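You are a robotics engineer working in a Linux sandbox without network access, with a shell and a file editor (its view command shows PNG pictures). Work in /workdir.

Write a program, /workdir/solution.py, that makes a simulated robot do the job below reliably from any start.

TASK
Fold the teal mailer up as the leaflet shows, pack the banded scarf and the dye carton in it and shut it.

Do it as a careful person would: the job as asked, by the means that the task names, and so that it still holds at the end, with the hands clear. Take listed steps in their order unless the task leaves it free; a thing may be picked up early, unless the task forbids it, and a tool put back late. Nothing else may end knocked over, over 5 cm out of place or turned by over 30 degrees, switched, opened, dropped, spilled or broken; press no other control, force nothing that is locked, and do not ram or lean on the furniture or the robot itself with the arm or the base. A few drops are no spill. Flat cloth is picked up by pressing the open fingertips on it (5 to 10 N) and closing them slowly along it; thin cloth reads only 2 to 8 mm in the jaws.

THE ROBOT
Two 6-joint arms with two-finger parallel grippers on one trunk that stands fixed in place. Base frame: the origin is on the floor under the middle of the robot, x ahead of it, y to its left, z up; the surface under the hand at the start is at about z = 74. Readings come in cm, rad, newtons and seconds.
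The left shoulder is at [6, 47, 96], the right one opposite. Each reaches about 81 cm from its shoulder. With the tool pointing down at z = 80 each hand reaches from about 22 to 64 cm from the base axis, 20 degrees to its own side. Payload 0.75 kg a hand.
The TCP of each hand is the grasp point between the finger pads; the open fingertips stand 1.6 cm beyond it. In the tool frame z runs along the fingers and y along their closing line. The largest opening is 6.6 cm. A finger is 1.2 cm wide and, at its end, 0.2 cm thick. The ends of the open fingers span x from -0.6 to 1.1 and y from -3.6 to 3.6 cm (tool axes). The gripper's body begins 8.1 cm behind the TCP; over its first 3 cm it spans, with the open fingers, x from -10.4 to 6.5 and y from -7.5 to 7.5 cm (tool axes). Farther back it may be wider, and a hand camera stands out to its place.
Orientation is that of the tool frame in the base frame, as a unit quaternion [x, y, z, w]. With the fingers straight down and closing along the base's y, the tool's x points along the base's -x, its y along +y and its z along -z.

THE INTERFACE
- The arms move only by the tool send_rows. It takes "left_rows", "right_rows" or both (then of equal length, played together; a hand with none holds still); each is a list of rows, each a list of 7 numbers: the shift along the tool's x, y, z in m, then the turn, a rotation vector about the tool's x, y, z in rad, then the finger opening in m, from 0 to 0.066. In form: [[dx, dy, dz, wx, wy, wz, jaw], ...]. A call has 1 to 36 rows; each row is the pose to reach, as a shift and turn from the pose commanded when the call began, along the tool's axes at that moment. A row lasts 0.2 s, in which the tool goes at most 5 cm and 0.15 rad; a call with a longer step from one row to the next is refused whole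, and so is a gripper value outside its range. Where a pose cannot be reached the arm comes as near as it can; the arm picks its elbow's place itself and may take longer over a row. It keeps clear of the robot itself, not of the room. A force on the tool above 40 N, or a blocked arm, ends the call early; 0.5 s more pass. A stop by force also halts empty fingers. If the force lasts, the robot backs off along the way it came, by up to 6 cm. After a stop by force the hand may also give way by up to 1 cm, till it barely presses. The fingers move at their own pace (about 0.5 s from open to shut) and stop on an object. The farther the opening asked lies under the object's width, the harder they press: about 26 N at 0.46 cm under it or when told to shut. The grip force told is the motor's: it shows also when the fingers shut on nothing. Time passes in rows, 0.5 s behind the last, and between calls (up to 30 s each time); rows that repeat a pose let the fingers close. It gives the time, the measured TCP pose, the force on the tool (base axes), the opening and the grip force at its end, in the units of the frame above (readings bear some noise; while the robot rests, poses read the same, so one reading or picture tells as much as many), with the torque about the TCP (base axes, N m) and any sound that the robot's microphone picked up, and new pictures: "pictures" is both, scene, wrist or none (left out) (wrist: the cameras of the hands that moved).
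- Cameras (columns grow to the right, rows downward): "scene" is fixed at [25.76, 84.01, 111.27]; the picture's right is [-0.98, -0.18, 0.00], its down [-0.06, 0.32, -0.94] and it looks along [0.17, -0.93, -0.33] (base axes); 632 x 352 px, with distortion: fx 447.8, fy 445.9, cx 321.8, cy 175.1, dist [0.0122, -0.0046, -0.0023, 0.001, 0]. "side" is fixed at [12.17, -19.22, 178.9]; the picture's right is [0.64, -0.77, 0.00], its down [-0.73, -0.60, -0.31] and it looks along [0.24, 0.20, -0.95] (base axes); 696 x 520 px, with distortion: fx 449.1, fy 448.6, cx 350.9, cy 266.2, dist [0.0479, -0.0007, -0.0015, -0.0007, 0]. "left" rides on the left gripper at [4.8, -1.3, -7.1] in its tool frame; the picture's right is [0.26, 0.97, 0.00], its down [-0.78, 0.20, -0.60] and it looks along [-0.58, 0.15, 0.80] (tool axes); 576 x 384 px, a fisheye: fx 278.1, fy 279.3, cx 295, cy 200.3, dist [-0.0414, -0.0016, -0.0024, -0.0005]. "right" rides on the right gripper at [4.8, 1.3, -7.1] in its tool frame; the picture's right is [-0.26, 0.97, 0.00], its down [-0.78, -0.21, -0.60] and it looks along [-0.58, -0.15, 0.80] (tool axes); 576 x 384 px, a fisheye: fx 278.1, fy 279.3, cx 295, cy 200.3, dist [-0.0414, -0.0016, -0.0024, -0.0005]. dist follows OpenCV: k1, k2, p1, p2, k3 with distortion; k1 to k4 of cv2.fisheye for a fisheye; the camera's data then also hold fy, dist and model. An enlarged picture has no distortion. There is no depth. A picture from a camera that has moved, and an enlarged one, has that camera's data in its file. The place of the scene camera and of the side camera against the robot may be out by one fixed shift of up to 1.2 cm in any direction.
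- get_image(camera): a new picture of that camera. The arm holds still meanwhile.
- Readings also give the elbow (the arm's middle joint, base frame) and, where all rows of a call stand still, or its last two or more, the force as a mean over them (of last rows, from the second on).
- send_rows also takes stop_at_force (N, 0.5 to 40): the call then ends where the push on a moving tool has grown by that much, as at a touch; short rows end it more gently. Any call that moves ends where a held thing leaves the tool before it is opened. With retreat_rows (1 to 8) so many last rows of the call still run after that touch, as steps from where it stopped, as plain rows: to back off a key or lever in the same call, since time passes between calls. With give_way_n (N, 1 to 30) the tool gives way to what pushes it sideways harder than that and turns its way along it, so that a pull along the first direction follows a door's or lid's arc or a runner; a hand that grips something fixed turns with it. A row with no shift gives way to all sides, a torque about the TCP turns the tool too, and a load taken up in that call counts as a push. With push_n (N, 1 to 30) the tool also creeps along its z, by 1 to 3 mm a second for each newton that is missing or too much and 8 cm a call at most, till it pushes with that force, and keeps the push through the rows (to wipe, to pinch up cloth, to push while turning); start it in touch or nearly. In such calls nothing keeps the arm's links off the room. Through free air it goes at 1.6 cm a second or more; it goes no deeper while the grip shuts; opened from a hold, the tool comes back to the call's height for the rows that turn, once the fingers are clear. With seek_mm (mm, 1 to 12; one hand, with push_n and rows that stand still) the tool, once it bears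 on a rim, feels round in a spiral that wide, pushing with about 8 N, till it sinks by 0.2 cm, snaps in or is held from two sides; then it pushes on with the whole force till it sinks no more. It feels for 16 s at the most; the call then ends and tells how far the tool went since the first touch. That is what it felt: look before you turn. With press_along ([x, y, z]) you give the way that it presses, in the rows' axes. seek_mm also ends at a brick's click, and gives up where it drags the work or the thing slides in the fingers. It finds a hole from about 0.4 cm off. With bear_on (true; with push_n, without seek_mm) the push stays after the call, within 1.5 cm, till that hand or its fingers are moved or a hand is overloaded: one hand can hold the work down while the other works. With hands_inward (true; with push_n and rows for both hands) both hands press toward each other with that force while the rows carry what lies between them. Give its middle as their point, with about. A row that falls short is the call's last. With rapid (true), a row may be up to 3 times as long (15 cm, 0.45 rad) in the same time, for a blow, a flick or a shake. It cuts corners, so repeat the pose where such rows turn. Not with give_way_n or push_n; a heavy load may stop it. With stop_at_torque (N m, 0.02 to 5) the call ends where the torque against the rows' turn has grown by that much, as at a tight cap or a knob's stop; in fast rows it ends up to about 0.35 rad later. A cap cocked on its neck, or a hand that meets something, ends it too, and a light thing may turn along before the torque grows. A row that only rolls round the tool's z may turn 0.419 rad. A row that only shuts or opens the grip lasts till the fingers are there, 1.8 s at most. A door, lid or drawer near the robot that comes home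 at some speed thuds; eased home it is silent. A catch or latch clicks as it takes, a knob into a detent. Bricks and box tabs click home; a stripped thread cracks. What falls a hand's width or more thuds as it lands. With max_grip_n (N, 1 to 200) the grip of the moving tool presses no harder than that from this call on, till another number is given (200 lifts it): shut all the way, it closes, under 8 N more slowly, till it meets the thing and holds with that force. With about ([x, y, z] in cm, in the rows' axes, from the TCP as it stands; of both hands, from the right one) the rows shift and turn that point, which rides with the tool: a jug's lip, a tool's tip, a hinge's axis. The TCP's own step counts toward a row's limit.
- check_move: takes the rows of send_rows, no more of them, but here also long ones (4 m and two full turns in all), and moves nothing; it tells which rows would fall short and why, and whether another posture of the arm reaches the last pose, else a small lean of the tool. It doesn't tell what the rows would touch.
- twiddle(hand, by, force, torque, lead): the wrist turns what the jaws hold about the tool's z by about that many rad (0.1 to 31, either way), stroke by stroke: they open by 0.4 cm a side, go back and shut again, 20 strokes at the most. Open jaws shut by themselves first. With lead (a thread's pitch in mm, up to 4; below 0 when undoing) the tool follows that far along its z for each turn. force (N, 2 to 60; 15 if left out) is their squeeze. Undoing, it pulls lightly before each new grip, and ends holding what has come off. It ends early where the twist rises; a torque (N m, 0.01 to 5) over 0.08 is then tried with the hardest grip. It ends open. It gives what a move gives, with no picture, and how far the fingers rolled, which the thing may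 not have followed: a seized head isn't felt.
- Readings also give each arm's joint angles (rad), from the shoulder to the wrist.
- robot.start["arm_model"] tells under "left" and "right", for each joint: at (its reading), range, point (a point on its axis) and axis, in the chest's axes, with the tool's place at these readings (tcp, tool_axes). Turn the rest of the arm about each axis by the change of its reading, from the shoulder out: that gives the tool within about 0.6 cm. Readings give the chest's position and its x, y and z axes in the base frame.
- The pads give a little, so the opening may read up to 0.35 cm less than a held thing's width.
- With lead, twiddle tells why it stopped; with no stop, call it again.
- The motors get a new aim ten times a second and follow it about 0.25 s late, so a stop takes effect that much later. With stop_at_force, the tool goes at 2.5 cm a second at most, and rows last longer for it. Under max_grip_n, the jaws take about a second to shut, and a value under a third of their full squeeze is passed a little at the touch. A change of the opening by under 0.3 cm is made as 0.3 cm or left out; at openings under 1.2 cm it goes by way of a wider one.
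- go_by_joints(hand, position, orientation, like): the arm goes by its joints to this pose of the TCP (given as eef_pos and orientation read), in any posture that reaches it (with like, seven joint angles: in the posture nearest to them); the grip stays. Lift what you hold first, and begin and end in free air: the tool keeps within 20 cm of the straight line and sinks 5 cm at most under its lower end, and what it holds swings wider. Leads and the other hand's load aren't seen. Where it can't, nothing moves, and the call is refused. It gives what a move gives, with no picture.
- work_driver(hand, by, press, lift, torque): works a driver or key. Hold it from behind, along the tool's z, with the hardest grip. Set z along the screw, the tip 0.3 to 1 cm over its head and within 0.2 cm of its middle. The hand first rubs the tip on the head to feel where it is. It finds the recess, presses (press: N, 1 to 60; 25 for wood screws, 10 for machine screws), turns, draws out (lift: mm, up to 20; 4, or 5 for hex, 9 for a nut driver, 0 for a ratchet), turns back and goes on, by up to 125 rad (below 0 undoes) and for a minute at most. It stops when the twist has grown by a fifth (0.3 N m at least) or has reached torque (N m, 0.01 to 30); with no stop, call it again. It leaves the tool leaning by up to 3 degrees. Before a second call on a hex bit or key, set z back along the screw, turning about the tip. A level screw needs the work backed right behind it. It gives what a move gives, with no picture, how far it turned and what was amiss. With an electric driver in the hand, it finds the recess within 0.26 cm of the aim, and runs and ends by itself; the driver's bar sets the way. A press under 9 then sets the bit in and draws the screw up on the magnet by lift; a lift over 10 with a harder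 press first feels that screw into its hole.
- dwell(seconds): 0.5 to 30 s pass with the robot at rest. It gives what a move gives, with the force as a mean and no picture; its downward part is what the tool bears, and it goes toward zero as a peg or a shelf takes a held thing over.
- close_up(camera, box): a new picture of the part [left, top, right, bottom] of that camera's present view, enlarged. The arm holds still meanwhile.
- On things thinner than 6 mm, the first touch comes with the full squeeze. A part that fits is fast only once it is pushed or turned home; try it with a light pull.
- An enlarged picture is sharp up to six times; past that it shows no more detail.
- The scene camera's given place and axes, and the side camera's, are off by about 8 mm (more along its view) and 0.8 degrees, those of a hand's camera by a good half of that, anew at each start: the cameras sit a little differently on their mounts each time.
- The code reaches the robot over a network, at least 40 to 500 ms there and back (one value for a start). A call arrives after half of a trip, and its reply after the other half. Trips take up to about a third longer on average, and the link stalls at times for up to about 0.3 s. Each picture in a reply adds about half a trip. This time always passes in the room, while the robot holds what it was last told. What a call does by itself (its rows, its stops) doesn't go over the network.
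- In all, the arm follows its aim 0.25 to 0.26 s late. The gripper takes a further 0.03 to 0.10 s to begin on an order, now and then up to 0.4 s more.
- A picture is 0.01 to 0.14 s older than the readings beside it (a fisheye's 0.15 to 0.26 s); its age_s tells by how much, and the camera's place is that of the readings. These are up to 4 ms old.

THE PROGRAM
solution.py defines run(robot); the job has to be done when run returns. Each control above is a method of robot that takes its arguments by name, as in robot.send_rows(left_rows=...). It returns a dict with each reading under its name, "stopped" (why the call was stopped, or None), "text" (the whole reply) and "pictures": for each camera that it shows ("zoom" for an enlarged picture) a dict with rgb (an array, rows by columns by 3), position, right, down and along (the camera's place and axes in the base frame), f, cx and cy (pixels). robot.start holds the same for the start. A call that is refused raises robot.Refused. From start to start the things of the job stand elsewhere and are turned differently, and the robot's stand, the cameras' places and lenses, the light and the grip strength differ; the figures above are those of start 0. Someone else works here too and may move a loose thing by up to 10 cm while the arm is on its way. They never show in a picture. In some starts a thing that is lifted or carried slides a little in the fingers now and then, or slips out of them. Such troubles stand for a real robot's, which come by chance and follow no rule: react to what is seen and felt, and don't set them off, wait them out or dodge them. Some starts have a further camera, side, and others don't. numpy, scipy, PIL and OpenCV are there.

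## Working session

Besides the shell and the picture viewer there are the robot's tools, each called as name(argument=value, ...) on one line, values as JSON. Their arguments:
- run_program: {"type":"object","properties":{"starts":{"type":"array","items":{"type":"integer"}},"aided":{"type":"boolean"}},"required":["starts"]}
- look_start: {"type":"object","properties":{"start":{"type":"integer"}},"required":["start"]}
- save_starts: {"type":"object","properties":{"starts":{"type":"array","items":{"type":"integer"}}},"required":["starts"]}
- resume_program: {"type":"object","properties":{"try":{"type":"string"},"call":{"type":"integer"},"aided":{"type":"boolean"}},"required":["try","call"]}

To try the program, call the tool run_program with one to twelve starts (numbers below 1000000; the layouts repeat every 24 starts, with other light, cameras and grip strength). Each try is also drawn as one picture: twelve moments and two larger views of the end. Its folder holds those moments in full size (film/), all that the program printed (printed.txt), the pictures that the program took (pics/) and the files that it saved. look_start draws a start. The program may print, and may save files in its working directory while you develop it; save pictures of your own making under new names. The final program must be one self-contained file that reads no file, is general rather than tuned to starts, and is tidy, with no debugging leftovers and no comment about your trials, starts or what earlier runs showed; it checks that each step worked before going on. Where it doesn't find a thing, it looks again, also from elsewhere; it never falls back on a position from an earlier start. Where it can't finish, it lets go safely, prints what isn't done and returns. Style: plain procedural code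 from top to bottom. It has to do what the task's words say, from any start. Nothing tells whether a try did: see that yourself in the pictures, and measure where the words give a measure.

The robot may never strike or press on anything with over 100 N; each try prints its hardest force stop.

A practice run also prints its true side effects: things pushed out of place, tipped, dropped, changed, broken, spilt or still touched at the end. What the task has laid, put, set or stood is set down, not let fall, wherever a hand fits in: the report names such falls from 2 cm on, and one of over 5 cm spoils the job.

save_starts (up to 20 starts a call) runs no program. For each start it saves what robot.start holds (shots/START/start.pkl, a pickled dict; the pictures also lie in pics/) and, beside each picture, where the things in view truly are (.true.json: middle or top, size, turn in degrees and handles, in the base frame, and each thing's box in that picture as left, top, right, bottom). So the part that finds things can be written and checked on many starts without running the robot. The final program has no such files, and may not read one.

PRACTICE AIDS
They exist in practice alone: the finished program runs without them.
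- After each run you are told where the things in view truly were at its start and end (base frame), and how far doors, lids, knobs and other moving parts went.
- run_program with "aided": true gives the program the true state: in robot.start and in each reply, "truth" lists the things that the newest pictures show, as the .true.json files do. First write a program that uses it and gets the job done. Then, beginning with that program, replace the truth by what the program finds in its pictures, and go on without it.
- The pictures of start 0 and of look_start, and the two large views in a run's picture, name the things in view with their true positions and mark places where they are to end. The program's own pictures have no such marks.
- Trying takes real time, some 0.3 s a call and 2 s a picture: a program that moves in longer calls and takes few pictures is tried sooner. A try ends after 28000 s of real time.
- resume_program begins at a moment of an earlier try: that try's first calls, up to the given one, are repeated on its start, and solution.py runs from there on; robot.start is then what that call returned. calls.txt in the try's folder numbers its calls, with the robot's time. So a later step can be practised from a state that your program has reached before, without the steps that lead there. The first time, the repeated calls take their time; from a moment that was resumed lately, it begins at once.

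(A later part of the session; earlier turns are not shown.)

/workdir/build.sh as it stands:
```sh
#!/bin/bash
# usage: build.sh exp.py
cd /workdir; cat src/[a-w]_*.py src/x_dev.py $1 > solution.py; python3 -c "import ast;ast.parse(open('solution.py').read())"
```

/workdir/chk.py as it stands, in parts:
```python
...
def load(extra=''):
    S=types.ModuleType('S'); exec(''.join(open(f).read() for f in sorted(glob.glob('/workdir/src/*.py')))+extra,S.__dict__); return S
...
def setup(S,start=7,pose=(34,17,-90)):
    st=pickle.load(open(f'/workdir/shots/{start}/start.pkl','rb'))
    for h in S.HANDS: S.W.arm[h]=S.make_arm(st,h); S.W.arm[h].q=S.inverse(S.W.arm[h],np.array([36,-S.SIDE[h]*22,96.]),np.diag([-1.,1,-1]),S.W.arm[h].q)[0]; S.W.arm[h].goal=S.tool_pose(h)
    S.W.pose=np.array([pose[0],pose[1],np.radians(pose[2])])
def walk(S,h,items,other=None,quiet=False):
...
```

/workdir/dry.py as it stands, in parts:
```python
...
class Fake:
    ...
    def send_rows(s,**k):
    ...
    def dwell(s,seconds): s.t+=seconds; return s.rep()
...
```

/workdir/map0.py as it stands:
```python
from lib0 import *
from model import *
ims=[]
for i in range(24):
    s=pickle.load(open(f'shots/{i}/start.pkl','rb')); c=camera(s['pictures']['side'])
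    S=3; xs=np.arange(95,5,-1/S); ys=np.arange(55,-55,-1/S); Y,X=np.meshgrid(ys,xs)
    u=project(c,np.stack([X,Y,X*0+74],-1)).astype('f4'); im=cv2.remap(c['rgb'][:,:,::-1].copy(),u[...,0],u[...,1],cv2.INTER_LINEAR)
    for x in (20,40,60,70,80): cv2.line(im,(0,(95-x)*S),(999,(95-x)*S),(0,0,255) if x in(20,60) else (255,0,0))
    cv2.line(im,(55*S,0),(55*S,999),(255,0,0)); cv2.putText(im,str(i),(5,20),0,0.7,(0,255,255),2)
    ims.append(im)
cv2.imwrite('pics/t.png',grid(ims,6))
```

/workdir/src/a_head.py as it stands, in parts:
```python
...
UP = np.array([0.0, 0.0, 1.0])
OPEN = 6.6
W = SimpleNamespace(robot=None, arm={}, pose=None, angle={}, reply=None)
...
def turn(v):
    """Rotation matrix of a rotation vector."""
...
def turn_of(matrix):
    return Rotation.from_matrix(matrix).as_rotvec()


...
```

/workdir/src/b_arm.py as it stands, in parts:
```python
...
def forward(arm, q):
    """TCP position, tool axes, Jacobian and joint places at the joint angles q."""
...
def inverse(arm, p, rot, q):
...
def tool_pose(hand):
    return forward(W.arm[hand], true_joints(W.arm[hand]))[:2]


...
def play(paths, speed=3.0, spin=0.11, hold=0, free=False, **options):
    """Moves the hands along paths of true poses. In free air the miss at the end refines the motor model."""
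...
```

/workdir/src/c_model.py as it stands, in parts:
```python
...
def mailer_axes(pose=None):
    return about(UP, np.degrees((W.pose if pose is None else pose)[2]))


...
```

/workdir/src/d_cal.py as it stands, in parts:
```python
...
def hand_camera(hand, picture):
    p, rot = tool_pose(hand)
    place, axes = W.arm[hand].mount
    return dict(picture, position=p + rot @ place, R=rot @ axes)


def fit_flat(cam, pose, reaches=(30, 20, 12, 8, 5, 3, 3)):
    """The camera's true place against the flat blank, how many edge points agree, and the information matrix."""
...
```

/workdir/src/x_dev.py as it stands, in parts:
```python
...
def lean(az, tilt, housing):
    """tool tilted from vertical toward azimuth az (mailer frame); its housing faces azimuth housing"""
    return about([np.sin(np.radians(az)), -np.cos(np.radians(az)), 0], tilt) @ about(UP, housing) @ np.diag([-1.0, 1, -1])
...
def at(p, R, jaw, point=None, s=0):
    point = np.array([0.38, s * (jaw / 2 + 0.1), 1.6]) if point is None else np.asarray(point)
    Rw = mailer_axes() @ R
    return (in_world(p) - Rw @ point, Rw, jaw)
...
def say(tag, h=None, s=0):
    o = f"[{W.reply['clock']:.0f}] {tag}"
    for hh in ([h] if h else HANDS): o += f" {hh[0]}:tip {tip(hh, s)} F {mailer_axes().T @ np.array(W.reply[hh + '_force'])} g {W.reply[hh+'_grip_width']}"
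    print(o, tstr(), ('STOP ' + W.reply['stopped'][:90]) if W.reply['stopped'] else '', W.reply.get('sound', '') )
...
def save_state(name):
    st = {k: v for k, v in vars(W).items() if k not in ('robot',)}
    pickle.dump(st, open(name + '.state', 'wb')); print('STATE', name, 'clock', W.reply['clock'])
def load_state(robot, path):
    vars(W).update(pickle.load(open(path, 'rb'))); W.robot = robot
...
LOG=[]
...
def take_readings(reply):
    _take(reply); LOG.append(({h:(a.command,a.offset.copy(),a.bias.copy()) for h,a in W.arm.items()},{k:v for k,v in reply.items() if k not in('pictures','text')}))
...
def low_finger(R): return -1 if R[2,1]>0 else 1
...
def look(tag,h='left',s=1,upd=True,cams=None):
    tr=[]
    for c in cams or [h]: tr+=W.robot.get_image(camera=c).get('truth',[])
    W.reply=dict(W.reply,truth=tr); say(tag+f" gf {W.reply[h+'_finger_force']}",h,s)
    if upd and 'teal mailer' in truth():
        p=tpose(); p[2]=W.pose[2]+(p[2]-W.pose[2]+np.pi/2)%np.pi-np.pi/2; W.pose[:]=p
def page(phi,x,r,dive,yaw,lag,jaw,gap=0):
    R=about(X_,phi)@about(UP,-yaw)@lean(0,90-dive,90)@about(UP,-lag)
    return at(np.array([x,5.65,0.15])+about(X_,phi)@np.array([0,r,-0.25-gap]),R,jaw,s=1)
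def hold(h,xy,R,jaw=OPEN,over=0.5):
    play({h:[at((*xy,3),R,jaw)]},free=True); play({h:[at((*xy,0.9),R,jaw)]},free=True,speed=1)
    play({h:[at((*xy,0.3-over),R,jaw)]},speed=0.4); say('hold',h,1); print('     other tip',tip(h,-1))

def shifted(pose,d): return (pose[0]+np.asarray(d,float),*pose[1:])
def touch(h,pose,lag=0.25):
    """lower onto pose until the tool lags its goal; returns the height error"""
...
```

```bash
cd /workdir && cat > d2.py <<'EOF'
from chk import *
S=load(); A=S.about; X=np.array([1.,0,0])
for pose in ((34,18,-90),(34,8,-90)):
    setup(S,7,pose); print(pose)
    H=S.at((5.5,-2.5,0.3),S.lean(152,25,152),6.6)
    walk(S,'right',[('hold',H,{}),('hold',H,{'back':100})])
    it=[('lift',S.at((-13.9,18.2,0),S.lean(0,12,90),6.6,s=1),{})]
    for p in [(0,-15,12,33,0,0),(0,-8.8,12,33,0,0),(10,-7.3,11.5,25,5,0),(25,-7,10,10,10,0),(45,-7,8.5,0,15,0),(70,-7,7,-8,15,5),(100,-7,6,-16,15,20)]:
        it.append((str(p[0]),S.page(*p,6.6),{'back':p[0],'left wing':5}))
    walk(S,'left',it,H)
    H=S.at((19,0,0.3),S.lean(160,18,160),6.6)
    walk(S,'right',[('hold',H,{'back':b}) for b in (60,120,147)])
    walk(S,'left',[(str(p[0]),S.page(*p,6.6),{'back':p[0]}) for p in [(120,-7,5.5,-25,15,35),(147,-7,5.3,-35,15,50)]],H)
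EOF
python3 d2.py; python3 map0.py >/dev/null 2>&1
```

```text
(34, 18, -90)
r hold     [68 59 56 -4 41  8] q5>40 dq 5  f+/base -0.1, f+/front -0.1, f-/base -0.1
r hold     [68 59 56 -4 41  8] q5>41 dq 0  rail/rw 0.5, housing/lid 0.8, f+/base -0.1, f+/front -0.1, f-/base -0.1
l lift     [17 43 84 15 50  7] q5>50 dq 3  
l 0        [ -3  49  90  65  67 -45] q5>49 dq 8  
l 0        [  5  49  90  70  63 -43] q5>63 dq 2  f+/lw -0.1
l 10       [  5  48  93  77  68 -59] q5>64 dq 6  f+/lid -0.1, f+/lw -0.1
l 25       [  2  49  97  80  80 -81] q5>71 dq 6  f+/lid -0.1, f+/lw -0.1
l 45       [   2   47  102   77   86 -103] q5>82 dq 6  f+/lid 0.0, f+/lw 0.1
l 70       [   2   44  110   75   85 -127] q5>85 dq 6  f+/back 0.2, f+/lid -0.0, f+/lw 0.2
l 100      [   3   39  119   73   78 -144] q5>78 dq 6  f+/back -0.1, f+/lid 0.2
r hold     [ 57  42  87   7  33 -18] q5>33 dq 6  f+/ri -0.1, f-/ri -0.1
r hold     [ 57  42  87   7  33 -18] q5>33 dq 0  housing/rw 0.7, f+/ri -0.1, f-/ri -0.1
r hold     [ 57  42  87   7  33 -18] q5>33 dq 0  f+/ri -0.1, f-/ri -0.1
l 120      [   5   36  123   70   71 -146] q5>71 dq 4  f+/back -0.1
l 147      [   9   30  132   77   55 -157] q5>55 dq 5  f+/back -0.1, f-/lw -0.1
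(34, 8, -90)
r hold     [63 42 90 -1 23  2] q5>23 dq 4  f+/base -0.1, f+/front -0.1, f-/base -0.1
r hold     [63 42 90 -1 23  2] q5>23 dq 0  rail/rw 0.5, housing/lid 0.8, f+/base -0.1, f+/front -0.1, f-/base -0.1
l lift     [27 49 72 13 55 20] q5>54 dq 4  
l 0        [ 10  50  89  73  60 -41] q5>48 dq 9  
l 0        [ 17  52  84  76  56 -36] q5>56 dq 2  f+/lw -0.1
l 10       [ 17  50  88  84  60 -54] q5>57 dq 6  f+/lid -0.1, f+/lw -0.1
l 25       [ 15  51  92  90  73 -77] q5>63 dq 7  f+/lid -0.1, f+/lw -0.1
l 45       [ 15  48  98  88  79 -99] q5>75 dq 6  f+/lid 0.0, f+/lw 0.1
l 70       [  16   45  107   88   79 -124] q5>79 dq 6  f+/back 0.2, f+/lid -0.0, f+/lw 0.2
l 100      [  18   41  115   87   73 -140] q5>73 dq 6  f+/back -0.1, f+/lid 0.2
r hold     [ 49  32 109  16  23 -35] q5>22 dq 5  f+/ri -0.1, f-/ri -0.1
r hold     [ 49  32 109  16  23 -35] q5>23 dq 0  housing/rw 0.7, f+/ri -0.1, f-/ri -0.1
r hold     [ 49  32 109  16  23 -35] q5>23 dq 0  f+/ri -0.1, f-/ri -0.1
l 120      [  21   37  118   84   66 -141] q5>66 dq 3  f+/back -0.1
l 147      [  27   32  126   90   50 -151] q5>50 dq 5  f+/back -0.1, f-/lw -0.1
```

View /workdir/pics/t.png

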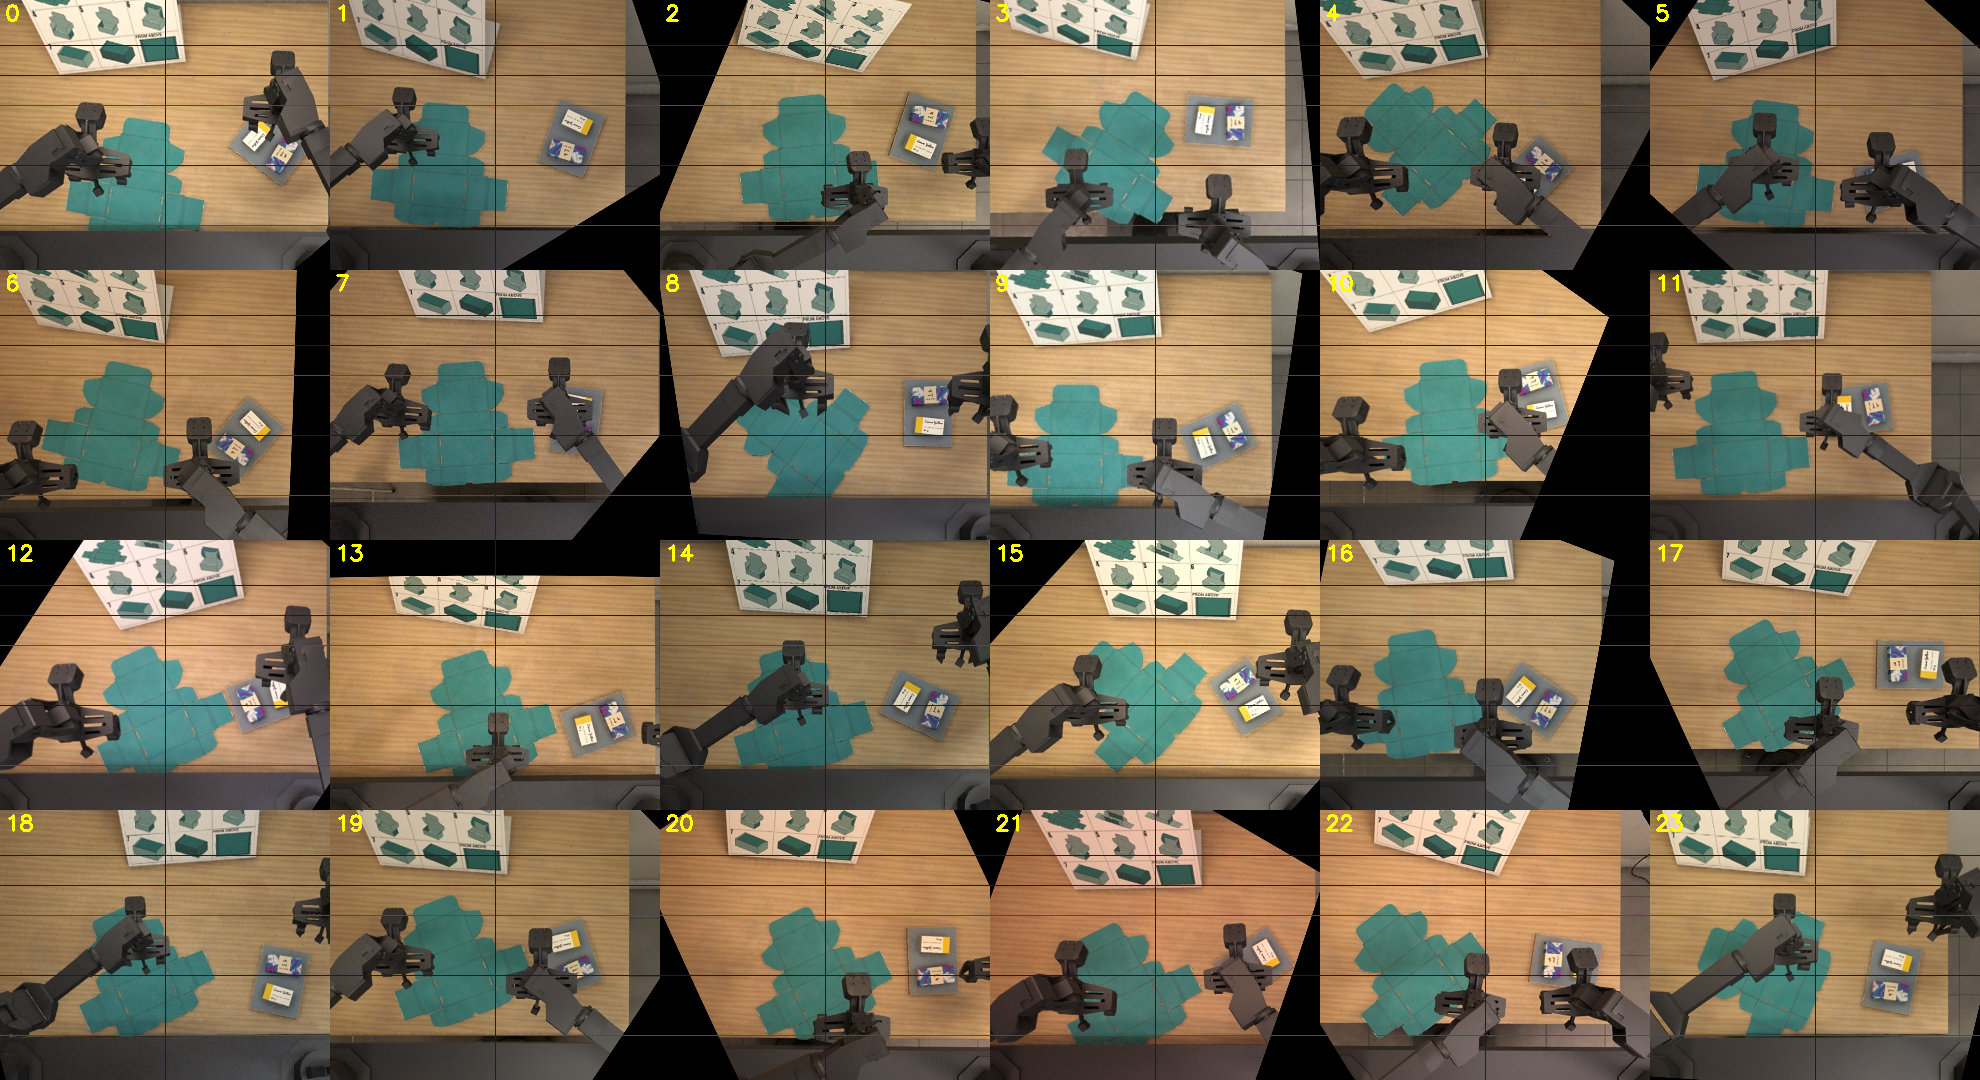

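```bash
cd /workdir && cat >> src/x_dev.py <<'EOF'
def edge_lift(h,c,out,r,R,top=40,bite=0.55,gap=0.4,dwell=0):
    s=low_finger(R); c=np.array([*c,0.]); out=np.array([*out,0.])
    def P(a,rr,dz=0,jaw=OPEN): return at(c+rr*(np.cos(np.radians(a))*out+np.sin(np.radians(a))*UP)+dz*UP,R,jaw,point=[0.38,s*jaw/2,1.6])
    z=touch(h,P(0,r+gap))
    while True:
        j=OPEN-2*(gap+bite)
        play({h:[P(0,r-bite,z-0.28,j)]},hold=2); say(f"bite {bite:.2f} gf {W.reply[h+'_finger_force']}",h,s)
        if W.reply[h+'_finger_force']>2.5 or bite>1.5: break
        bite+=0.35
    play({h:[P(a,r-bite,z,j) for a in range(5,top+1,5)]},speed=0.5,hold=dwell); look(f'{top}',h,s,upd=False)
    play({h:[P(top-4,r+1.2,z)]},speed=1); look('rel',h,s)
    return z
EOF
cat > exp/e11.py <<'EOF'
def run(robot):
  try:
    load_state(robot,'/workdir/runs/009_start7/cal.state'); take_readings(robot.start)
    h='left'
    play({h:[at((-14,18,5),lean(0,12,90),OPEN,s=1)]},free=True)
    hold('right',(5.5,-2.5),lean(152,25,152),over=0.8); look('held',cams=['right'])
    z=edge_lift(h,(-8.22,18.2),(-1,0),5.3,lean(0,12,90),top=30)
    play({h:[page(0,-15.2,12.5,33,0,0,OPEN,-1.8)]},free=True)
    z=touch(h,page(0,-14.6,12.5,33,0,0,OPEN,-0.22))
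    play({h:[page(0,-12,12.5,33,0,0,OPEN,-0.22-z),page(0,-8.8,12,33,0,0,OPEN,-0.4-z)]},speed=1); look('root',upd=False)
    P=[(10,-7.3,11.5,25,5,0),(25,-7,10,10,10,0),(45,-7,8.5,0,15,0),(70,-7,7,-8,15,5),(100,-7,5.6,-16,15,20)]
    for k,p in enumerate(P):
        play({h:[page(*p,OPEN)]},speed=1.5); look(str(p[0]),upd=False,cams=['scene'])
    robot.dwell(seconds=1.5)
    play({h:[page(55,-7,5.5,-4,15,0,OPEN,0.5)]},speed=1.5); look('back',cams=['scene'])
    play({'right':[shifted((*W.arm['right'].goal,OPEN),2.5*UP)]}); hold('right',(19,0),lean(160,18,160),over=0.8)
    P=[(100,-7,5.5,-16,15,20),(120,-7,5.3,-25,15,35),(147,-7,5.2,-35,15,50)]
    for k,p in enumerate(P):
        play({h:[page(*p,OPEN)]},speed=1.5); look(str(p[0]),upd=False,cams=['scene'])
    robot.dwell(seconds=5)
    play({h:[page(*p,OPEN) for p in P[1::-1]]+[page(85,-7,5.5,-5,15,10,OPEN,2.5)]},speed=1.5); look('back',upd=False,cams=['scene'])
    play({h:[page(85,-17,7,-5,15,10,OPEN,2.5)]},speed=2); look('out',cams=['left','scene'])
    save_state('end')
  finally: pickle.dump((robot.start,LOG),open('log.pkl','wb'))
EOF
./build.sh exp/e11.py
```

```text
(no output)
```

resume_program(try="009_start7", call=9, aided=true)

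```text
start 7: the program ran to its end; ended at 91 s after 52 calls; force stops 0; side effects: order box right inner is still touched; picture: runs/020_start7/film.png
truly, at the start (base frame, cm): teal mailer middle [35.8, 9.8, 74.1], turned -86.0 degrees; banded scarf middle [40.0, -25.9, 75.8], turned 88.0 degrees; teal mailer inside top [36.2, 9.9, 74.3], turned -86.0 degrees; dye carton middle [49.9, -26.9, 75.8], turned 79.0 degrees; teal mailer left outer wall middle [34.9, 22.3, 74.1], turned to -0.0 degrees (shut 90.0, open 0.0); teal mailer left back ear middle [43.6, 21.9, 74.1], turned to 0.0 degrees (shut 90.0, open 0.0); teal mailer back wall middle [44.6, 10.5, 74.1], turned to -0.0 degrees (shut 90.0, open 0.0); teal mailer left wall top middle [34.6, 25.8, 74.1], turned to 0.0 degrees (shut 90.0, open 0.0); teal mailer left front ear middle [26.3, 20.6, 74.1], turned to -0.0 degrees (shut 90.0, open 0.0); teal mailer front wall middle [27.1, 9.2, 74.1], turned to 0.0 degrees (shut 90.0, open 0.0); teal mailer left inner wall middle [34.4, 29.2, 74.1], turned to 0.0 degrees (shut 90.0, open 0.0); teal mailer left lid wing middle [52.5, 21.6, 74.1], turned to 0.0 degrees (shut 90.0, open 0.0); teal mailer lid middle [53.2, 11.1, 74.1], turned to -0.0 degrees (shut 90.0, open 0.0); goods board middle [45.0, -26.4, 74.4], turned 84.0 degrees; teal mailer right back ear middle [45.3, -1.0, 74.1], turned to 0.0 degrees (shut 90.0, open 0.0); teal mailer right outer wall middle [36.7, -2.6, 74.1], turned to -0.0 degrees (shut 90.0, open 0.0)
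truly, at the end (base frame, cm): teal mailer middle [37.6, 9.8, 74.2], turned -97.0 degrees; banded scarf middle [40.0, -25.9, 75.8], turned 88.0 degrees; teal mailer inside top [38.0, 9.7, 74.3], turned -97.0 degrees; dye carton middle [49.9, -26.9, 75.8], turned 79.0 degrees; teal mailer right inner wall middle [35.4, -9.5, 74.1], turned to 0.5 degrees (shut 90.0, open 0.0); teal mailer right wall top middle [35.8, -6.1, 74.1], turned to -0.4 degrees (shut 90.0, open 0.0); teal mailer right outer wall middle [36.2, -2.6, 74.2], turned to -0.0 degrees (shut 90.0, open 0.0); teal mailer left inner wall middle [39.9, 29.1, 74.2], turned to 0.0 degrees (shut 90.0, open 0.0); teal mailer left wall top middle [39.5, 25.7, 74.2], turned to 0.0 degrees (shut 90.0, open 0.0); teal mailer left back ear middle [47.6, 20.2, 74.2], turned to 0.1 degrees (shut 90.0, open 0.0); teal mailer right front ear middle [27.7, -0.6, 74.2], turned to 0.1 degrees (shut 90.0, open 0.0); teal mailer right back ear middle [44.9, -2.6, 74.2], turned to 0.1 degrees (shut 90.0, open 0.0); teal mailer left outer wall middle [39.1, 22.2, 74.2], turned to 0.1 degrees (shut 90.0, open 0.0); teal mailer left lid wing middle [56.2, 18.2, 74.2], turned to 0.1 degrees (shut 90.0, open 0.0); teal mailer left front ear middle [30.3, 22.2, 74.2], turned to 0.0 degrees (shut 90.0, open 0.0); teal mailer right lid wing middle [53.8, -2.7, 74.2], turned to 0.0 degrees (shut 90.0, open 0.0)
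truly, parts that move: teal mailer left outer wall turns from 90 (shut) to 0 (open) degrees: -0 at the start, -0 to 0.1 on the way, 0.1 at the end; teal mailer left back ear turns from 90 (shut) to 0 (open) degrees: 0 at the start, 0 to 0.1 on the way, 0.1 at the end; teal mailer back wall turns from 90 (shut) to 0 (open) degrees: -0 at the start, -0 to -0 on the way, -0 at the end; teal mailer left wall top turns from 90 (shut) to 0 (open) degrees: 0 at the start, 0 to 0 on the way, 0 at the end; teal mailer left front ear turns from 90 (shut) to 0 (open) degrees: -0 at the start, -0 to -0 on the way, 0 at the end; teal mailer front wall turns from 90 (shut) to 0 (open) degrees: 0 at the start, 0 to 0 on the way, 0 at the end; teal mailer left inner wall turns from 90 (shut) to 0 (open) degrees: 0 at the start, 0 to 0 on the way, 0 at the end; teal mailer left lid wing turns from 90 (shut) to 0 (open) degrees: 0 at the start, -0.1 to 0.1 on the way, 0.1 at the end
5] hold r:tip [ 3.45 -5.28  0.98] F [11.23 -8.07 14.8 ] g 6.6  | M [-0.29  0.12  0.1 ] yaw -0 tilt 0  
     other tip [6.64 0.73 1.  ]
[35] held gf 0.1 l:tip [-14.23  18.01   4.63] F [-4.14 -9.72  1.5 ] g 6.6  | M [-0.28  0.22  0.1 ] yaw -0 tilt 0  
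   touch z 0.39 dz -0.05
[40] bite 0.55 gf 0.1 l:tip [-12.77  18.45   0.46] F [ 6.12  7.19 12.  ] g 4.62  | M [-0.1   0.01  0.1 ] yaw 0 tilt 0  
[41] bite 0.90 gf 0.1 l:tip [-12.63  18.62   0.5 ] F [ 5.36 10.75 12.3 ] g 3.97  | M [-0.1   0.01  0.1 ] yaw 0 tilt 0  
[43] bite 1.25 gf 0.0 l:tip [-12.58  18.69   0.51] F [-4.61  0.02  8.2 ] g 3.25  | M [-0.09  0.11  0.1 ] yaw 0 tilt 0  
[44] bite 1.60 gf 0.6 l:tip [-12.3   18.66   0.57] F [-4.76  2.14  8.8 ] g 2.67  | M [-0.09  0.11  0.1 ] yaw 0 tilt 0  
[46] 30 gf 0.1 l:tip [-11.72  18.04   1.6 ] F [-1.71 -1.48 -5.6 ] g 2.64  | M [-0.09  0.11  0.1 ] yaw 0 tilt 0  
[47] rel gf 0.1 l:tip [-14.41  18.19   2.51] F [ 7.59 12.5  -6.  ] g 6.57  | M [-0.19  0.11  0.1 ] yaw 0 tilt 0  
   touch z 0.08 dz -0.25
[56] root gf 0.4 l:tip [-9.1  17.57  0.2 ] F [ -6.07 -10.8    5.3 ] g 6.57  | M [0.79 1.25 0.1 ] yaw -10 tilt 0  
[58] 10 gf 0.1 l:tip [-7.41 16.9   1.53] F [ 3.37 10.89 -7.6 ] g 6.57  | M [0.9  1.34 0.1 ] yaw -11 tilt 0  
[60] 25 gf 0.0 l:tip [-7.13 14.93  4.04] F [0.94 0.54 2.7 ] g 6.57  | M [0.9  1.34 0.1 ] yaw -11 tilt 0  
[61] 45 gf 0.1 l:tip [-6.96 11.84  5.8 ] F [ 2.3   8.46 -9.  ] g 6.57  | M [0.9  1.34 0.1 ] yaw -11 tilt 0  
[63] 70 gf 0.0 l:tip [-7.05  8.34  6.61] F [ 2.36  7.95 -8.7 ] g 6.57  | M [0.9  1.34 0.1 ] yaw -11 tilt 0  
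[65] 100 gf 0.0 l:tip [-6.92  5.14  5.82] F [ 1.28  8.33 -8.  ] g 6.57  | M [0.9  1.34 0.1 ] yaw -11 tilt 0  
[69] back gf 0.1 l:tip [-7.05  9.56  4.26] F [-1.94 -9.09  5.5 ] g 6.57  | M [0.9  1.34 0.1 ] yaw -11 tilt 0  
[75] hold r:tip [17.38 -2.89  0.54] F [13.63 -7.04 18.2 ] g 6.6  | M [-0.1  -0.01  0.2 ] yaw -0 tilt 0  
     other tip [19.69  3.51  0.6 ]
[77] 100 gf 0.0 l:tip [-6.88  4.96  5.42] F [-0.63 -1.48 -5.7 ] g 6.57  | M [-0.1  -0.01  0.2 ] yaw -0 tilt 0  
[78] 120 gf 0.0 l:tip [-6.94  3.3   4.89] F [ 1.45  9.84 -7.8 ] g 6.57  | M [-0.11  0.09  0.2 ] yaw -0 tilt 0  
[80] 147 gf 0.0 l:tip [-7.01  1.58  3.25] F [ 1.57  9.65 -8.  ] g 6.57  | M [-0.21  0.08  0.2 ] yaw -0 tilt 0  
[88] back gf 0.0 l:tip [-7.22  8.92  5.29] F [-2.09 -9.51  4.8 ] g 6.57  | M [-0.31  0.06  0.2 ] yaw -0 tilt 0  
[90] out gf 0.0 l:tip [-17.16   9.1    6.72] F [ 0.74 -2.83 -5.5 ] g 6.57  | M [-0.31  0.06  0.2 ] yaw -0 tilt 0  
STATE end clock 89.9
```

```bash
cd /workdir && cat > exp/e12.py <<'EOF'
def run(robot):
  data=[]
  try:
    load_state(robot,'/workdir/runs/009_start7/cal.state'); take_readings(robot.start)
    def view(h,p,L):
        r=play({h:[at(p,L,OPEN)]},hold=2,free=True,pictures='wrist'); arm=W.arm[h]
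        c0=hand_camera(h,r['pictures'][h]); c,n,info=fit_flat(c0,W.pose)
        pe=c['position']-c['R']@arm.mount[1].T@arm.mount[0]
        data.append((h,arm.q.copy(),arm.slack.copy(),pe,c['R']@arm.mount[1].T,n,info,c['position'],r[h+'_force']))
        print(h[0],n,(pe-tool_pose(h)[0]),'trk',tool_pose(h)[0]-arm.goal[0])
    play({'right':[at((24,0,16),lean(160,18,160),OPEN)]},free=True)
    for p,az,t,ho in [((-22,0,6),0,10,20),((-22,0,4),0,45,60),((-14,10,5),0,10,60),((-12,18,4),0,12,90),((-10,23,5),30,20,-30),((-4,22,4),40,30,40),((0,14,6),20,20,0),((6,10,5),10,25,20),((8,2,4),0,30,-20),((3,-3,5),30,20,40),((0,-8,4),70,20,20),((-8,-6,5),30,10,60),((-14,14,8),0,55,90),((-24,0,16),0,20,20)]:
        view('left',p,lean(az,t,ho))
    for p,az,t,ho in [((20,0,4),160,18,160),((20,-2,5),180,45,120),((12,0,4),170,20,170),((5.5,-2.5,3),152,25,152),((2,-3,5),160,30,120),((0,3,6),150,35,170),((8,8,5),150,28,200),((14,12,5),150,25,130),((10,-6,5),150,10,130),((20,3,7),170,10,200),((8,0,9),150,25,152)]:
        view('right',p,lean(az,t,ho))
    pickle.dump((W.arm,data),open('wide.pkl','wb'))
    def press(h,n,rows=6,jaw=None,**k):
        arm=W.arm[h]; d=arm.command[1].T@(-UP); arm.jaw=jaw or arm.jaw
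        take_readings(W.robot.send_rows(**{h+'_rows':[[0,0,0,0,0,0,arm.jaw/100]]*rows},push_n=n,press_along=d.tolist(),**k))
    h='right'; L=lean(152,25,152)
    play({h:[at((5.5,-2.5,3),L,OPEN)]},free=True); play({h:[at((5.5,-2.5,1.5),L,OPEN)]},free=True,speed=1); say('above',h,1)
    press(h,12,bear_on=True); say('pressed',h,1); print(W.reply['text'][:300].replace('\n',' / '))
    take_readings(robot.dwell(seconds=2)); say('dwell',h,1)
    h='left'; L=lean(0,12,90)
    play({h:[at((-14,18.2,5),L,OPEN,s=1)]},free=True); play({h:[at((-14,18.2,2.5),L,OPEN,s=1)]},free=True); play({h:[at((-14,18.2,1.0),L,OPEN,s=1)]},free=True,speed=1); say('above',h,1)
    press(h,4); say('pressed',h,1); print(W.reply['text'][:200].replace('\n',' / '))
    take_readings(robot.dwell(seconds=1)); say('dwell',h,1)
    for j in (5.4,4.6,3.8):
        press(h,4,jaw=j); look('bite',h,1,upd=False)
    play({h:[shifted((*W.arm[h].goal,W.arm[h].jaw),1.0*UP)]},speed=0.5); look('up',h,1,upd=False)
    play({h:[shifted((*W.arm[h].goal,W.arm[h].jaw),1.5*UP+mailer_axes()@[0.5,0,0])]},speed=0.5); look('up',h,1,upd=False)
  finally: pickle.dump((robot.start,LOG),open('log.pkl','wb'))
EOF
./build.sh exp/e12.py
```

```text
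(no output)
```

resume_program(try="009_start7", call=9, aided=true)

```text
start 7: the program ran to its end; ended at 129 s after 45 calls; force stops 0; side effects: order box is still touched; order box front is still touched; picture: runs/021_start7/film.png
truly, at the start (base frame, cm): teal mailer middle [35.8, 9.8, 74.1], turned -86.0 degrees; banded scarf middle [40.0, -25.9, 75.8], turned 88.0 degrees; teal mailer inside top [36.2, 9.9, 74.3], turned -86.0 degrees; dye carton middle [49.9, -26.9, 75.8], turned 79.0 degrees; teal mailer left outer wall middle [34.9, 22.3, 74.1], turned to -0.0 degrees (shut 90.0, open 0.0); teal mailer left back ear middle [43.6, 21.9, 74.1], turned to 0.0 degrees (shut 90.0, open 0.0); teal mailer back wall middle [44.6, 10.5, 74.1], turned to -0.0 degrees (shut 90.0, open 0.0); teal mailer left wall top middle [34.6, 25.8, 74.1], turned to 0.0 degrees (shut 90.0, open 0.0); teal mailer left front ear middle [26.3, 20.6, 74.1], turned to -0.0 degrees (shut 90.0, open 0.0); teal mailer front wall middle [27.1, 9.2, 74.1], turned to 0.0 degrees (shut 90.0, open 0.0); teal mailer left inner wall middle [34.4, 29.2, 74.1], turned to 0.0 degrees (shut 90.0, open 0.0); teal mailer left lid wing middle [52.5, 21.6, 74.1], turned to 0.0 degrees (shut 90.0, open 0.0); teal mailer lid middle [53.2, 11.1, 74.1], turned to -0.0 degrees (shut 90.0, open 0.0); goods board middle [45.0, -26.4, 74.4], turned 84.0 degrees; teal mailer right back ear middle [45.3, -1.0, 74.1], turned to 0.0 degrees (shut 90.0, open 0.0); teal mailer right outer wall middle [36.7, -2.6, 74.1], turned to -0.0 degrees (shut 90.0, open 0.0)
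truly, at the end (base frame, cm): teal mailer middle [36.2, 10.5, 74.1], turned -86.0 degrees; banded scarf middle [40.0, -25.9, 75.8], turned 88.0 degrees; teal mailer inside top [36.6, 10.5, 74.3], turned -86.0 degrees; dye carton middle [49.9, -26.9, 75.8], turned 79.0 degrees; teal mailer left lid wing middle [52.9, 22.2, 74.2], turned to -0.0 degrees (shut 90.0, open 0.0); teal mailer right outer wall middle [37.0, -2.0, 74.2], turned to 0.0 degrees (shut 90.0, open 0.0); teal mailer front wall middle [27.4, 9.9, 74.2], turned to 0.1 degrees (shut 90.0, open 0.0); teal mailer right front ear middle [28.3, -1.5, 74.2], turned to 0.0 degrees (shut 90.0, open 0.0); teal mailer left back ear middle [44.1, 22.5, 74.2], turned to 0.0 degrees (shut 90.0, open 0.0); teal mailer lid middle [53.6, 11.7, 74.2], turned to -0.0 degrees (shut 90.0, open 0.0); teal mailer right wall top middle [37.2, -5.4, 74.2], turned to -0.0 degrees (shut 90.0, open 0.0); teal mailer back wall middle [45.0, 11.1, 74.2], turned to -0.0 degrees (shut 90.0, open 0.0); teal mailer right back ear middle [45.6, -0.4, 74.2], turned to 0.0 degrees (shut 90.0, open 0.0); teal mailer tuck flap middle [61.8, 12.2, 74.2], turned to 0.0 degrees (shut 90.0, open 0.0); teal mailer right inner wall middle [37.4, -8.9, 74.2], turned to -0.0 degrees (shut 90.0, open 0.0); teal mailer left front ear middle [26.8, 21.4, 74.2], turned to 0.0 degrees (shut 90.0, open 0.0)
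truly, parts that move: teal mailer left outer wall turns from 90 (shut) to 0 (open) degrees: -0 at the start, -0 to -0 on the way, 0 at the end; teal mailer left back ear turns from 90 (shut) to 0 (open) degrees: 0 at the start, 0 to 0 on the way, 0 at the end; teal mailer back wall turns from 90 (shut) to 0 (open) degrees: -0 at the start, -0 to -0 on the way, -0 at the end; teal mailer left wall top turns from 90 (shut) to 0 (open) degrees: 0 at the start, 0 to 0 on the way, -0 at the end; teal mailer left front ear turns from 90 (shut) to 0 (open) degrees: -0 at the start, -0 to -0 on the way, 0 at the end; teal mailer front wall turns from 90 (shut) to 0 (open) degrees: 0 at the start, 0 to 0.1 on the way, 0.1 at the end; teal mailer left inner wall turns from 90 (shut) to 0 (open) degrees: 0 at the start, 0 to 0 on the way, -0 at the end; teal mailer left lid wing turns from 90 (shut) to 0 (open) degrees: 0 at the start, -0.1 to 0.1 on the way, -0 at the end
8 [-0.2   0.25  0.26] trk [ 0.04 -0.15  0.19]
l 430 [0.04 0.2  0.14] trk [ 0.06 -0.25  0.17]
l 312 [ 0.09 -0.25 -0.01] trk [ 0.11  0.07 -0.15]
l 475 [-0.07  0.04 -0.23] trk [-0.01 -0.02  0.52]
r 402 [-0.12  0.4  -0.04] trk [ 0.07 -0.22  0.01]
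r 526 [-0.04  0.14  0.17] trk [ 0.02 -0.   -0.11]
r 438 [-0.07 -0.   -0.21] trk [-0.04  0.1   0.05]
r 332 [-0.    0.25 -0.08] trk [-0.04 -0.15 -0.22]
r 407 [-0.03  0.21 -0.09] trk [-0.03 -0.01  0.03]
r 291 [ 0.44 -0.21 -0.18] trk [-0.05 -0.08 -0.09]
r 393 [-0.04 -0.38 -0.13] trk [-0.11 -0.   -0.78]
r 288 [ 0.1  -0.19  0.21] trk [-0.17 -0.05 -0.14]
r 420 [-0.1  -0.16 -0.07] trk [ 0.04 -0.01 -0.04]
r 508 [-0.28 -0.19 -0.07] trk [0.21 0.24 0.36]
r 411 [ 0.08  0.13 -0.11] trk [-0.12 -0.23  0.3 ]
[106] above r:tip [ 3.87 -5.52  1.6 ] F [ 8.56 -6.16  4.3 ] g 6.6  | M [0.  0.  0.1] yaw -0 tilt 0  
[108] pressed r:tip [ 3.29 -5.16  0.72] F [13.71 -9.66 15.3 ] g 6.6  | M [-0.48  0.24  0.1 ] yaw -0 tilt 0  
clock: 107.9 / left_eef_pos: [33.79, 34.07, 91.77] / left_orientation: [0.519, 0.841, -0.116, 0.101] / left_force: [2.9, -0.5, -1.0] / left_mean force: [2.76, -0.74, -1.36] / left_wrist_torque: [-0.01, 0.01, 0.05] / left_grip_width: 6.6 / left_finger_force: 0.1 / left_joint angles: [0.255, -0.126, 0.0, 2.248, 0.354
[111] dwell r:tip [ 3.28 -5.18  0.64] F [10.55 -6.41 15.  ] g 6.6  | M [-0.58  0.34  0.1 ] yaw -0 tilt 0  
[116] above l:tip [-14.19  18.11   0.82] F [-3.27 -6.17  3.9 ] g 6.6  | M [-0.68  0.35  0.1 ] yaw -0 tilt 0  
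[118] pressed l:tip [-14.12  18.25   0.46] F [-2.69 -3.81  9.7 ] g 6.6  | M [-0.68  0.35  0.1 ] yaw -0 tilt 0  
clock: 117.5 / left_eef_pos: [53.58, 21.92, 76.35] / left_orientation: [-0.07, 0.993, -0.094, 0.012] / left_force: [-4.0, 2.4, 9.7] / left_mean force: [-5.59, 2.25, 8.66] / left_wrist_torque: [0.44, 0.3, 0.05] / 
[119] dwell l:tip [-14.08  18.24   0.46] F [-1.85 -4.57  9.9 ] g 6.6  | M [-0.68  0.35  0.1 ] yaw -0 tilt 0  
[121] bite gf 0.2 l:tip [-13.72  18.29   0.43] F [-4.12 -6.71  9.3 ] g 5.42  | M [-0.68  0.35  0.1 ] yaw -0 tilt 0  
[124] bite gf 0.3 l:tip [-13.26  18.51   0.42] F [-2.78 -0.99 10.6 ] g 4.62  | M [-0.68  0.35  0.1 ] yaw -0 tilt 0  
[126] bite gf 1.0 l:tip [-13.04  18.55   0.4 ] F [-6.66 -8.52  9.5 ] g 3.84  | M [-0.67  0.45  0.1 ] yaw -0 tilt 0  
[127] up gf 0.0 l:tip [-12.7   17.93   0.59] F [-0.69 -1.15 -7.1 ] g 3.81  | M [-0.67  0.45  0.1 ] yaw -0 tilt 0  
[129] up gf 0.1 l:tip [-12.27  17.99   2.07] F [-0.31 -0.18 -4.8 ] g 3.81  | M [-0.67  0.45  0.1 ] yaw -0 tilt 0
```

```bash
cd /workdir && head -14 runs/021_start7/printed.txt; cat > an6.py <<'EOF'
from chk import *
from scipy.optimize import least_squares
S=load(); arms,D=pickle.load(open('runs/021_start7/wide.pkl','rb'))
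for h in S.HANDS:
    arm=arms[h]; d=[x for x in D if x[0]==h and x[5]>200]
    def model(x,q,sl,mode):
        qq=q+x[:6]+sl*(x[6] if 'b' in mode else 1)
        if 's' in mode:
            p,R,J,pts=S.forward(arm,q); qq=qq+np.array([0,x[7],x[8],x[9],x[9],0])*(-J[2])/50
        return S.forward(arm,qq)[:2]
    for mode in ('','s','b','sb','m','msb'):
        def f(x):
            o=[]
            for _,q,sl,pe,Re,n,info,pc,F in d:
                p,R=model(x,q,sl,mode)
                if 'm' in mode: p=p+R@x[10:13]; R=R@S.turn(x[13:16])
                o.append(np.r_[p-pe,S.turn_of(R@Re.T)*10])
            return np.r_[np.ravel(o),x[:6]*1,(x[6]-1)*.1,x[7:10]*1,x[10:13]*.3,x[13:]*3]
        x=least_squares(f,np.r_[arm.offset,1,np.zeros(9)]).x; r=f(x)[:-16].reshape(-1,6)
        print(h,mode.ljust(4),'rms',np.sqrt((r**2).mean(0)),'off',np.degrees(x[:6]),'b',x[6].round(2),'sag',np.degrees(x[7:10]),'m',x[10:13],np.degrees(x[13:]))
EOF
python3 an6.py
```

```text
l 401 [-0.14 -0.04 -0.09] trk [ 0.19  0.04 -0.08]
l 506 [-0.19 -0.18 -0.09] trk [-0.05  0.17 -0.11]
l 293 [-0.09 -0.26 -0.15] trk [-0.17  0.06 -0.15]
l 133 [-0.1  -0.21 -0.19] trk [-0.12  0.13 -0.14]
l 291 [-0.11 -0.47 -0.12] trk [ 0.11  0.19 -0.25]
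l 164 [-0.47 -0.53 -0.32] trk [-0.26  0.16 -0.45]
l 195 [-0.27 -0.43  0.28] trk [-0.2  -0.02 -0.3 ]
l 237 [-0.27 -0.42  0.1 ] trk [ 0.02 -0.21  0.16]
l 256 [-0.44 -0.16  0.26] trk [ 0.07  0.05 -0.15]
l 353 [-0.27  0.09  0.17] trk [-0.08  0.01  0.12]
l 378 [-0.2   0.25  0.26] trk [ 0.04 -0.15  0.19]
l 430 [0.04 0.2  0.14] trk [ 0.06 -0.25  0.17]
l 312 [ 0.09 -0.25 -0.01] trk [ 0.11  0.07 -0.15]
l 475 [-0.07  0.04 -0.23] trk [-0.01 -0.02  0.52]
left      rms [0.13 0.17 0.17 0.08 0.09 0.1 ] off [-1.08 -0.16 -0.18  2.9   1.3  -6.48] b 1.0 sag [0. 0. 0.] m [0. 0. 0.] [0. 0. 0.]
left s    rms [0.12 0.16 0.17 0.09 0.07 0.09] off [-1.11  0.37 -0.12  2.95  1.57 -6.52] b 1.0 sag [-0.44 -0.52  0.75] m [0. 0. 0.] [0. 0. 0.]
left b    rms [0.08 0.1  0.13 0.07 0.09 0.06] off [-1.15 -0.05 -0.35  2.68  1.51 -6.18] b -0.08 sag [0. 0. 0.] m [0. 0. 0.] [0. 0. 0.]
left sb   rms [0.08 0.1  0.12 0.08 0.08 0.05] off [-1.14  0.51 -0.6   2.65  1.62 -6.15] b -0.07 sag [-0.54  0.3   0.25] m [0. 0. 0.] [0. 0. 0.]
left m    rms [0.13 0.14 0.14 0.07 0.06 0.09] off [-1.   -0.5   0.25  2.86  1.08 -5.76] b 1.0 sag [0. 0. 0.] m [-0.13  0.15  0.1 ] [0.6  0.13 0.64]
left msb  rms [0.07 0.09 0.09 0.06 0.04 0.03] off [-1.03  0.08 -0.43  2.52  1.23 -5.41] b -0.08 sag [-0.37  0.85 -0.56] m [-0.09  0.13  0.02] [0.64 0.09 0.6 ]
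right      rms [0.17 0.22 0.11 0.07 0.1  0.1 ] off [ 1.19  0.3  -0.27 -2.38 -0.9   2.34] b 1.0 sag [0. 0. 0.] m [0. 0. 0.] [0. 0. 0.]
right s    rms [0.15 0.22 0.1  0.06 0.09 0.1 ] off [ 1.16  0.16 -0.14 -2.3  -0.92  2.13] b 1.0 sag [ 0.08  0.1  -2.5 ] m [0. 0. 0.] [0. 0. 0.]
right b    rms [0.09 0.08 0.04 0.03 0.06 0.03] off [ 1.19  0.3  -0.23 -2.48 -0.89  2.34] b -0.06 sag [0. 0. 0.] m [0. 0. 0.] [0. 0. 0.]
right sb   rms [0.09 0.05 0.04 0.02 0.05 0.03] off [ 1.2   0.69 -1.18 -2.55 -1.06  2.28] b -0.07 sag [-0.45  1.96 -2.39] m [0. 0. 0.] [0. 0. 0.]
right m    rms [0.15 0.19 0.09 0.07 0.07 0.1 ] off [ 0.97  0.04 -0.07 -2.37 -0.89  1.93] b 1.0 sag [-0. -0.  0.] m [-0.04  0.22  0.19] [ 0.16 -0.25  0.22]
right msb  rms [0.06 0.06 0.03 0.02 0.03 0.03] off [ 1.11  0.51 -0.9  -2.57 -0.97  2.04] b -0.06 sag [-0.43  1.75 -1.41] m [-0.12  0.06  0.09] [ 0.18 -0.22  0.23]
```

```bash
cd /workdir && cat > an7.py <<'EOF'
from chk import *
S=load(); arms,D=pickle.load(open('runs/021_start7/wide.pkl','rb'))
st,L=pickle.load(open('runs/021_start7/log.pkl','rb'))
for h in S.HANDS:
    arm=arms[h]; prev=None
    for c,r in L[:27]:
        q=np.array(r[h+'_joint angles'])[S.JOINTS]
        if prev is not None and abs(q-prev).max()>0.02:
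            qc=S.inverse(arm,*c[h][0],q)[0]; p,R,J,pts=S.forward(arm,q)
            qr=S.inverse(arm,np.array(r[h+'_eef_pos']),S.Rotation.from_quat(r[h+'_orientation']).as_matrix(),q)[0]
            tau=J.T@np.r_[np.array(r[h+'_force']),np.array(r[h+'_wrist_torque'])*100]/100
            print(h[0],'dq',np.degrees(q-prev).round().astype(int),'err',np.degrees(qc-qr),'tau',tau,'g',(-J[2,1:3]).round())
        prev=q
EOF
python3 an7.py | cut -c1-170
```

```text
l dq [ -27   -6    6   48    0 -125] err [-0.15 -0.01 -0.82  0.09  0.59 -0.17] tau [ 0.59  0.41  2.28 -0.01  0.98 -0.03] g [32. 21.]
l dq [-23  12   8  60  11 -37] err [-0.16 -0.17  0.06 -0.19  0.46  0.3 ] tau [-0.02 -1.58 -1.56  0.49  0.09 -0.04] g [28. 11.]
l dq [ 26   7 -38 -64   0  86] err [ 0.18 -0.28 -0.75 -0.32  0.35  0.62] tau [ 0.09  0.14  3.13 -0.1   1.72  0.01] g [45. 25.]
l dq [ -4  13 -23   2   9  28] err [-0.1  -0.27 -0.87  0.01  0.06  0.15] tau [ 0.82  0.99  3.73 -0.15  2.25 -0.1 ] g [53. 28.]
l dq [   0    2   -3    2  -10 -124] err [-0.13 -0.45 -0.8   0.18  0.05 -0.19] tau [ 0.81  0.96  4.03 -0.14  2.61 -0.06] g [58. 32.]
l dq [  7   0   6   2 -17  73] err [ 0.12 -0.73 -0.26 -0.09 -0.19  0.17] tau [ 0.35 -2.05 -2.33  0.22 -0.79  0.02] g [59. 34.]
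l dq [  8  -4  -2  -4  16 -29] err [-0.   -2.61 -0.87  0.3   0.01 -0.66] tau [-0.3   3.35  2.1  -0.16  0.28  0.04] g [57. 32.]
l dq [ 5  3 -2  8 -4 22] err [ 0.07 -0.53 -0.47  0.44 -0.44 -0.06] tau [ 0.68  0.29  3.21 -0.27  2.32 -0.12] g [58. 33.]
l dq [  6  -5  15  15 -10 -50] err [ 0.27 -2.64  0.04 -0.09 -0.17  0.37] tau [-0.96  0.75 -3.12  0.12 -1.93 -0.07] g [55. 31.]
l dq [  9 -11  14 -38  -4 100] err [-0.09 -2.45  0.06  0.61  0.24 -0.67] tau [-0.17  1.09 -2.88 -0.14 -1.91 -0.07] g [49. 29.]
l dq [ 11  -2   7 -28   6  13] err [ 0.2  -2.08 -0.1   0.    0.53  0.08] tau [-0.13  0.93 -2.34 -0.25 -1.62  0.03] g [44. 25.]
l dq [-17  -9  11  31  -3  -2] err [-0.33 -2.13  0.14  0.45  0.18 -0.32] tau [ 0.11  0.8  -2.82 -0.04 -1.85 -0.04] g [38. 24.]
l dq [-45  19 -19  71  27 -65] err [-0.26 -0.46 -0.75  0.09  0.68  0.38] tau [ 1.88 -0.49  2.54 -0.84  1.58 -0.07] g [45. 22.]
l dq [  7 -43  25 -49  -4 -25] err [-0.02 -1.47  0.16  0.11 -0.28 -0.38] tau [-0.56 -0.05 -3.05  0.38 -1.6   0.1 ] g [30. 28.]
r dq [ -20  -26   22   36   -6 -100] err [-0.25 -2.25 -0.33  0.53  0.48 -0.44] tau [-0.11  0.75 -2.27  0.11 -1.93 -0.02] g [45. 32.]
r dq [  5  18  -1   3 -17  -1] err [ 0.4  -0.18 -1.03 -0.24  0.1   0.37] tau [-0.    0.09  3.34 -0.35  2.07 -0.08] g [48. 28.]
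r dq [-11   0  13  64   6 -26] err [-0.22 -0.1   0.06 -0.04  0.43 -0.05] tau [-0.12 -2.35 -2.02  0.51 -0.   -0.03] g [45. 25.]
r dq [ 17   9 -30 -64   2  25] err [ 0.12 -0.52 -0.27  0.16 -0.38 -0.18] tau [ 0.29 -0.05  2.35 -0.07  1.72  0.03] g [54. 30.]
r dq [  9   4  -3 -12 -11  34] err [ 0.18 -0.42 -0.86 -0.41 -0.13  0.77] tau [-0.12  1.11  4.31 -0.12  2.62 -0.01] g [57. 33.]
r dq [ 1  1 -5  9  0 28] err [ 0.11 -0.42 -0.59  0.63 -0.38 -0.52] tau [-0.21  0.05  3.08 -0.25  2.1  -0.04] g [60. 35.]
r dq [ -2   6 -11  -8  -1 -49] err [-0.17 -0.4  -0.95 -0.05 -0.08 -0.18] tau [0.34 0.61 4.09 0.03 2.78 0.07] g [65. 38.]
r dq [ -9  -1   3   6   7 -42] err [-0.17 -3.36  0.41  0.19 -0.02 -0.12] tau [-0.1   0.53 -3.91  0.12 -3.04 -0.05] g [61. 35.]
r dq [-8 -1  0  3  5 63] err [-0.24 -1.48 -1.15  0.22  0.3  -0.21] tau [ 1.14  2.54  2.88 -0.06  1.25 -0.03] g [60. 34.]
r dq [ 20  -9  14 -14   8  27] err [ 0.2  -2.83  0.1  -0.24  0.36  0.38] tau [ 0.07  0.33 -4.19  0.14 -3.26  0.01] g [52. 29.]
r dq [-17  -4   3   8   4 -92] err [-0.2  -2.8  -0.42  0.05 -0.11  0.02] tau [ 0.42  3.51  2.47 -0.15  0.3   0.02] g [50. 28.]
r dq [ 12   1  -3  -4 -16  63] err [ 0.18 -0.25 -0.73 -0.09 -0.49  0.09] tau [-0.06  0.45  4.04 -0.06  2.65  0.04] g [57. 35.]
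```

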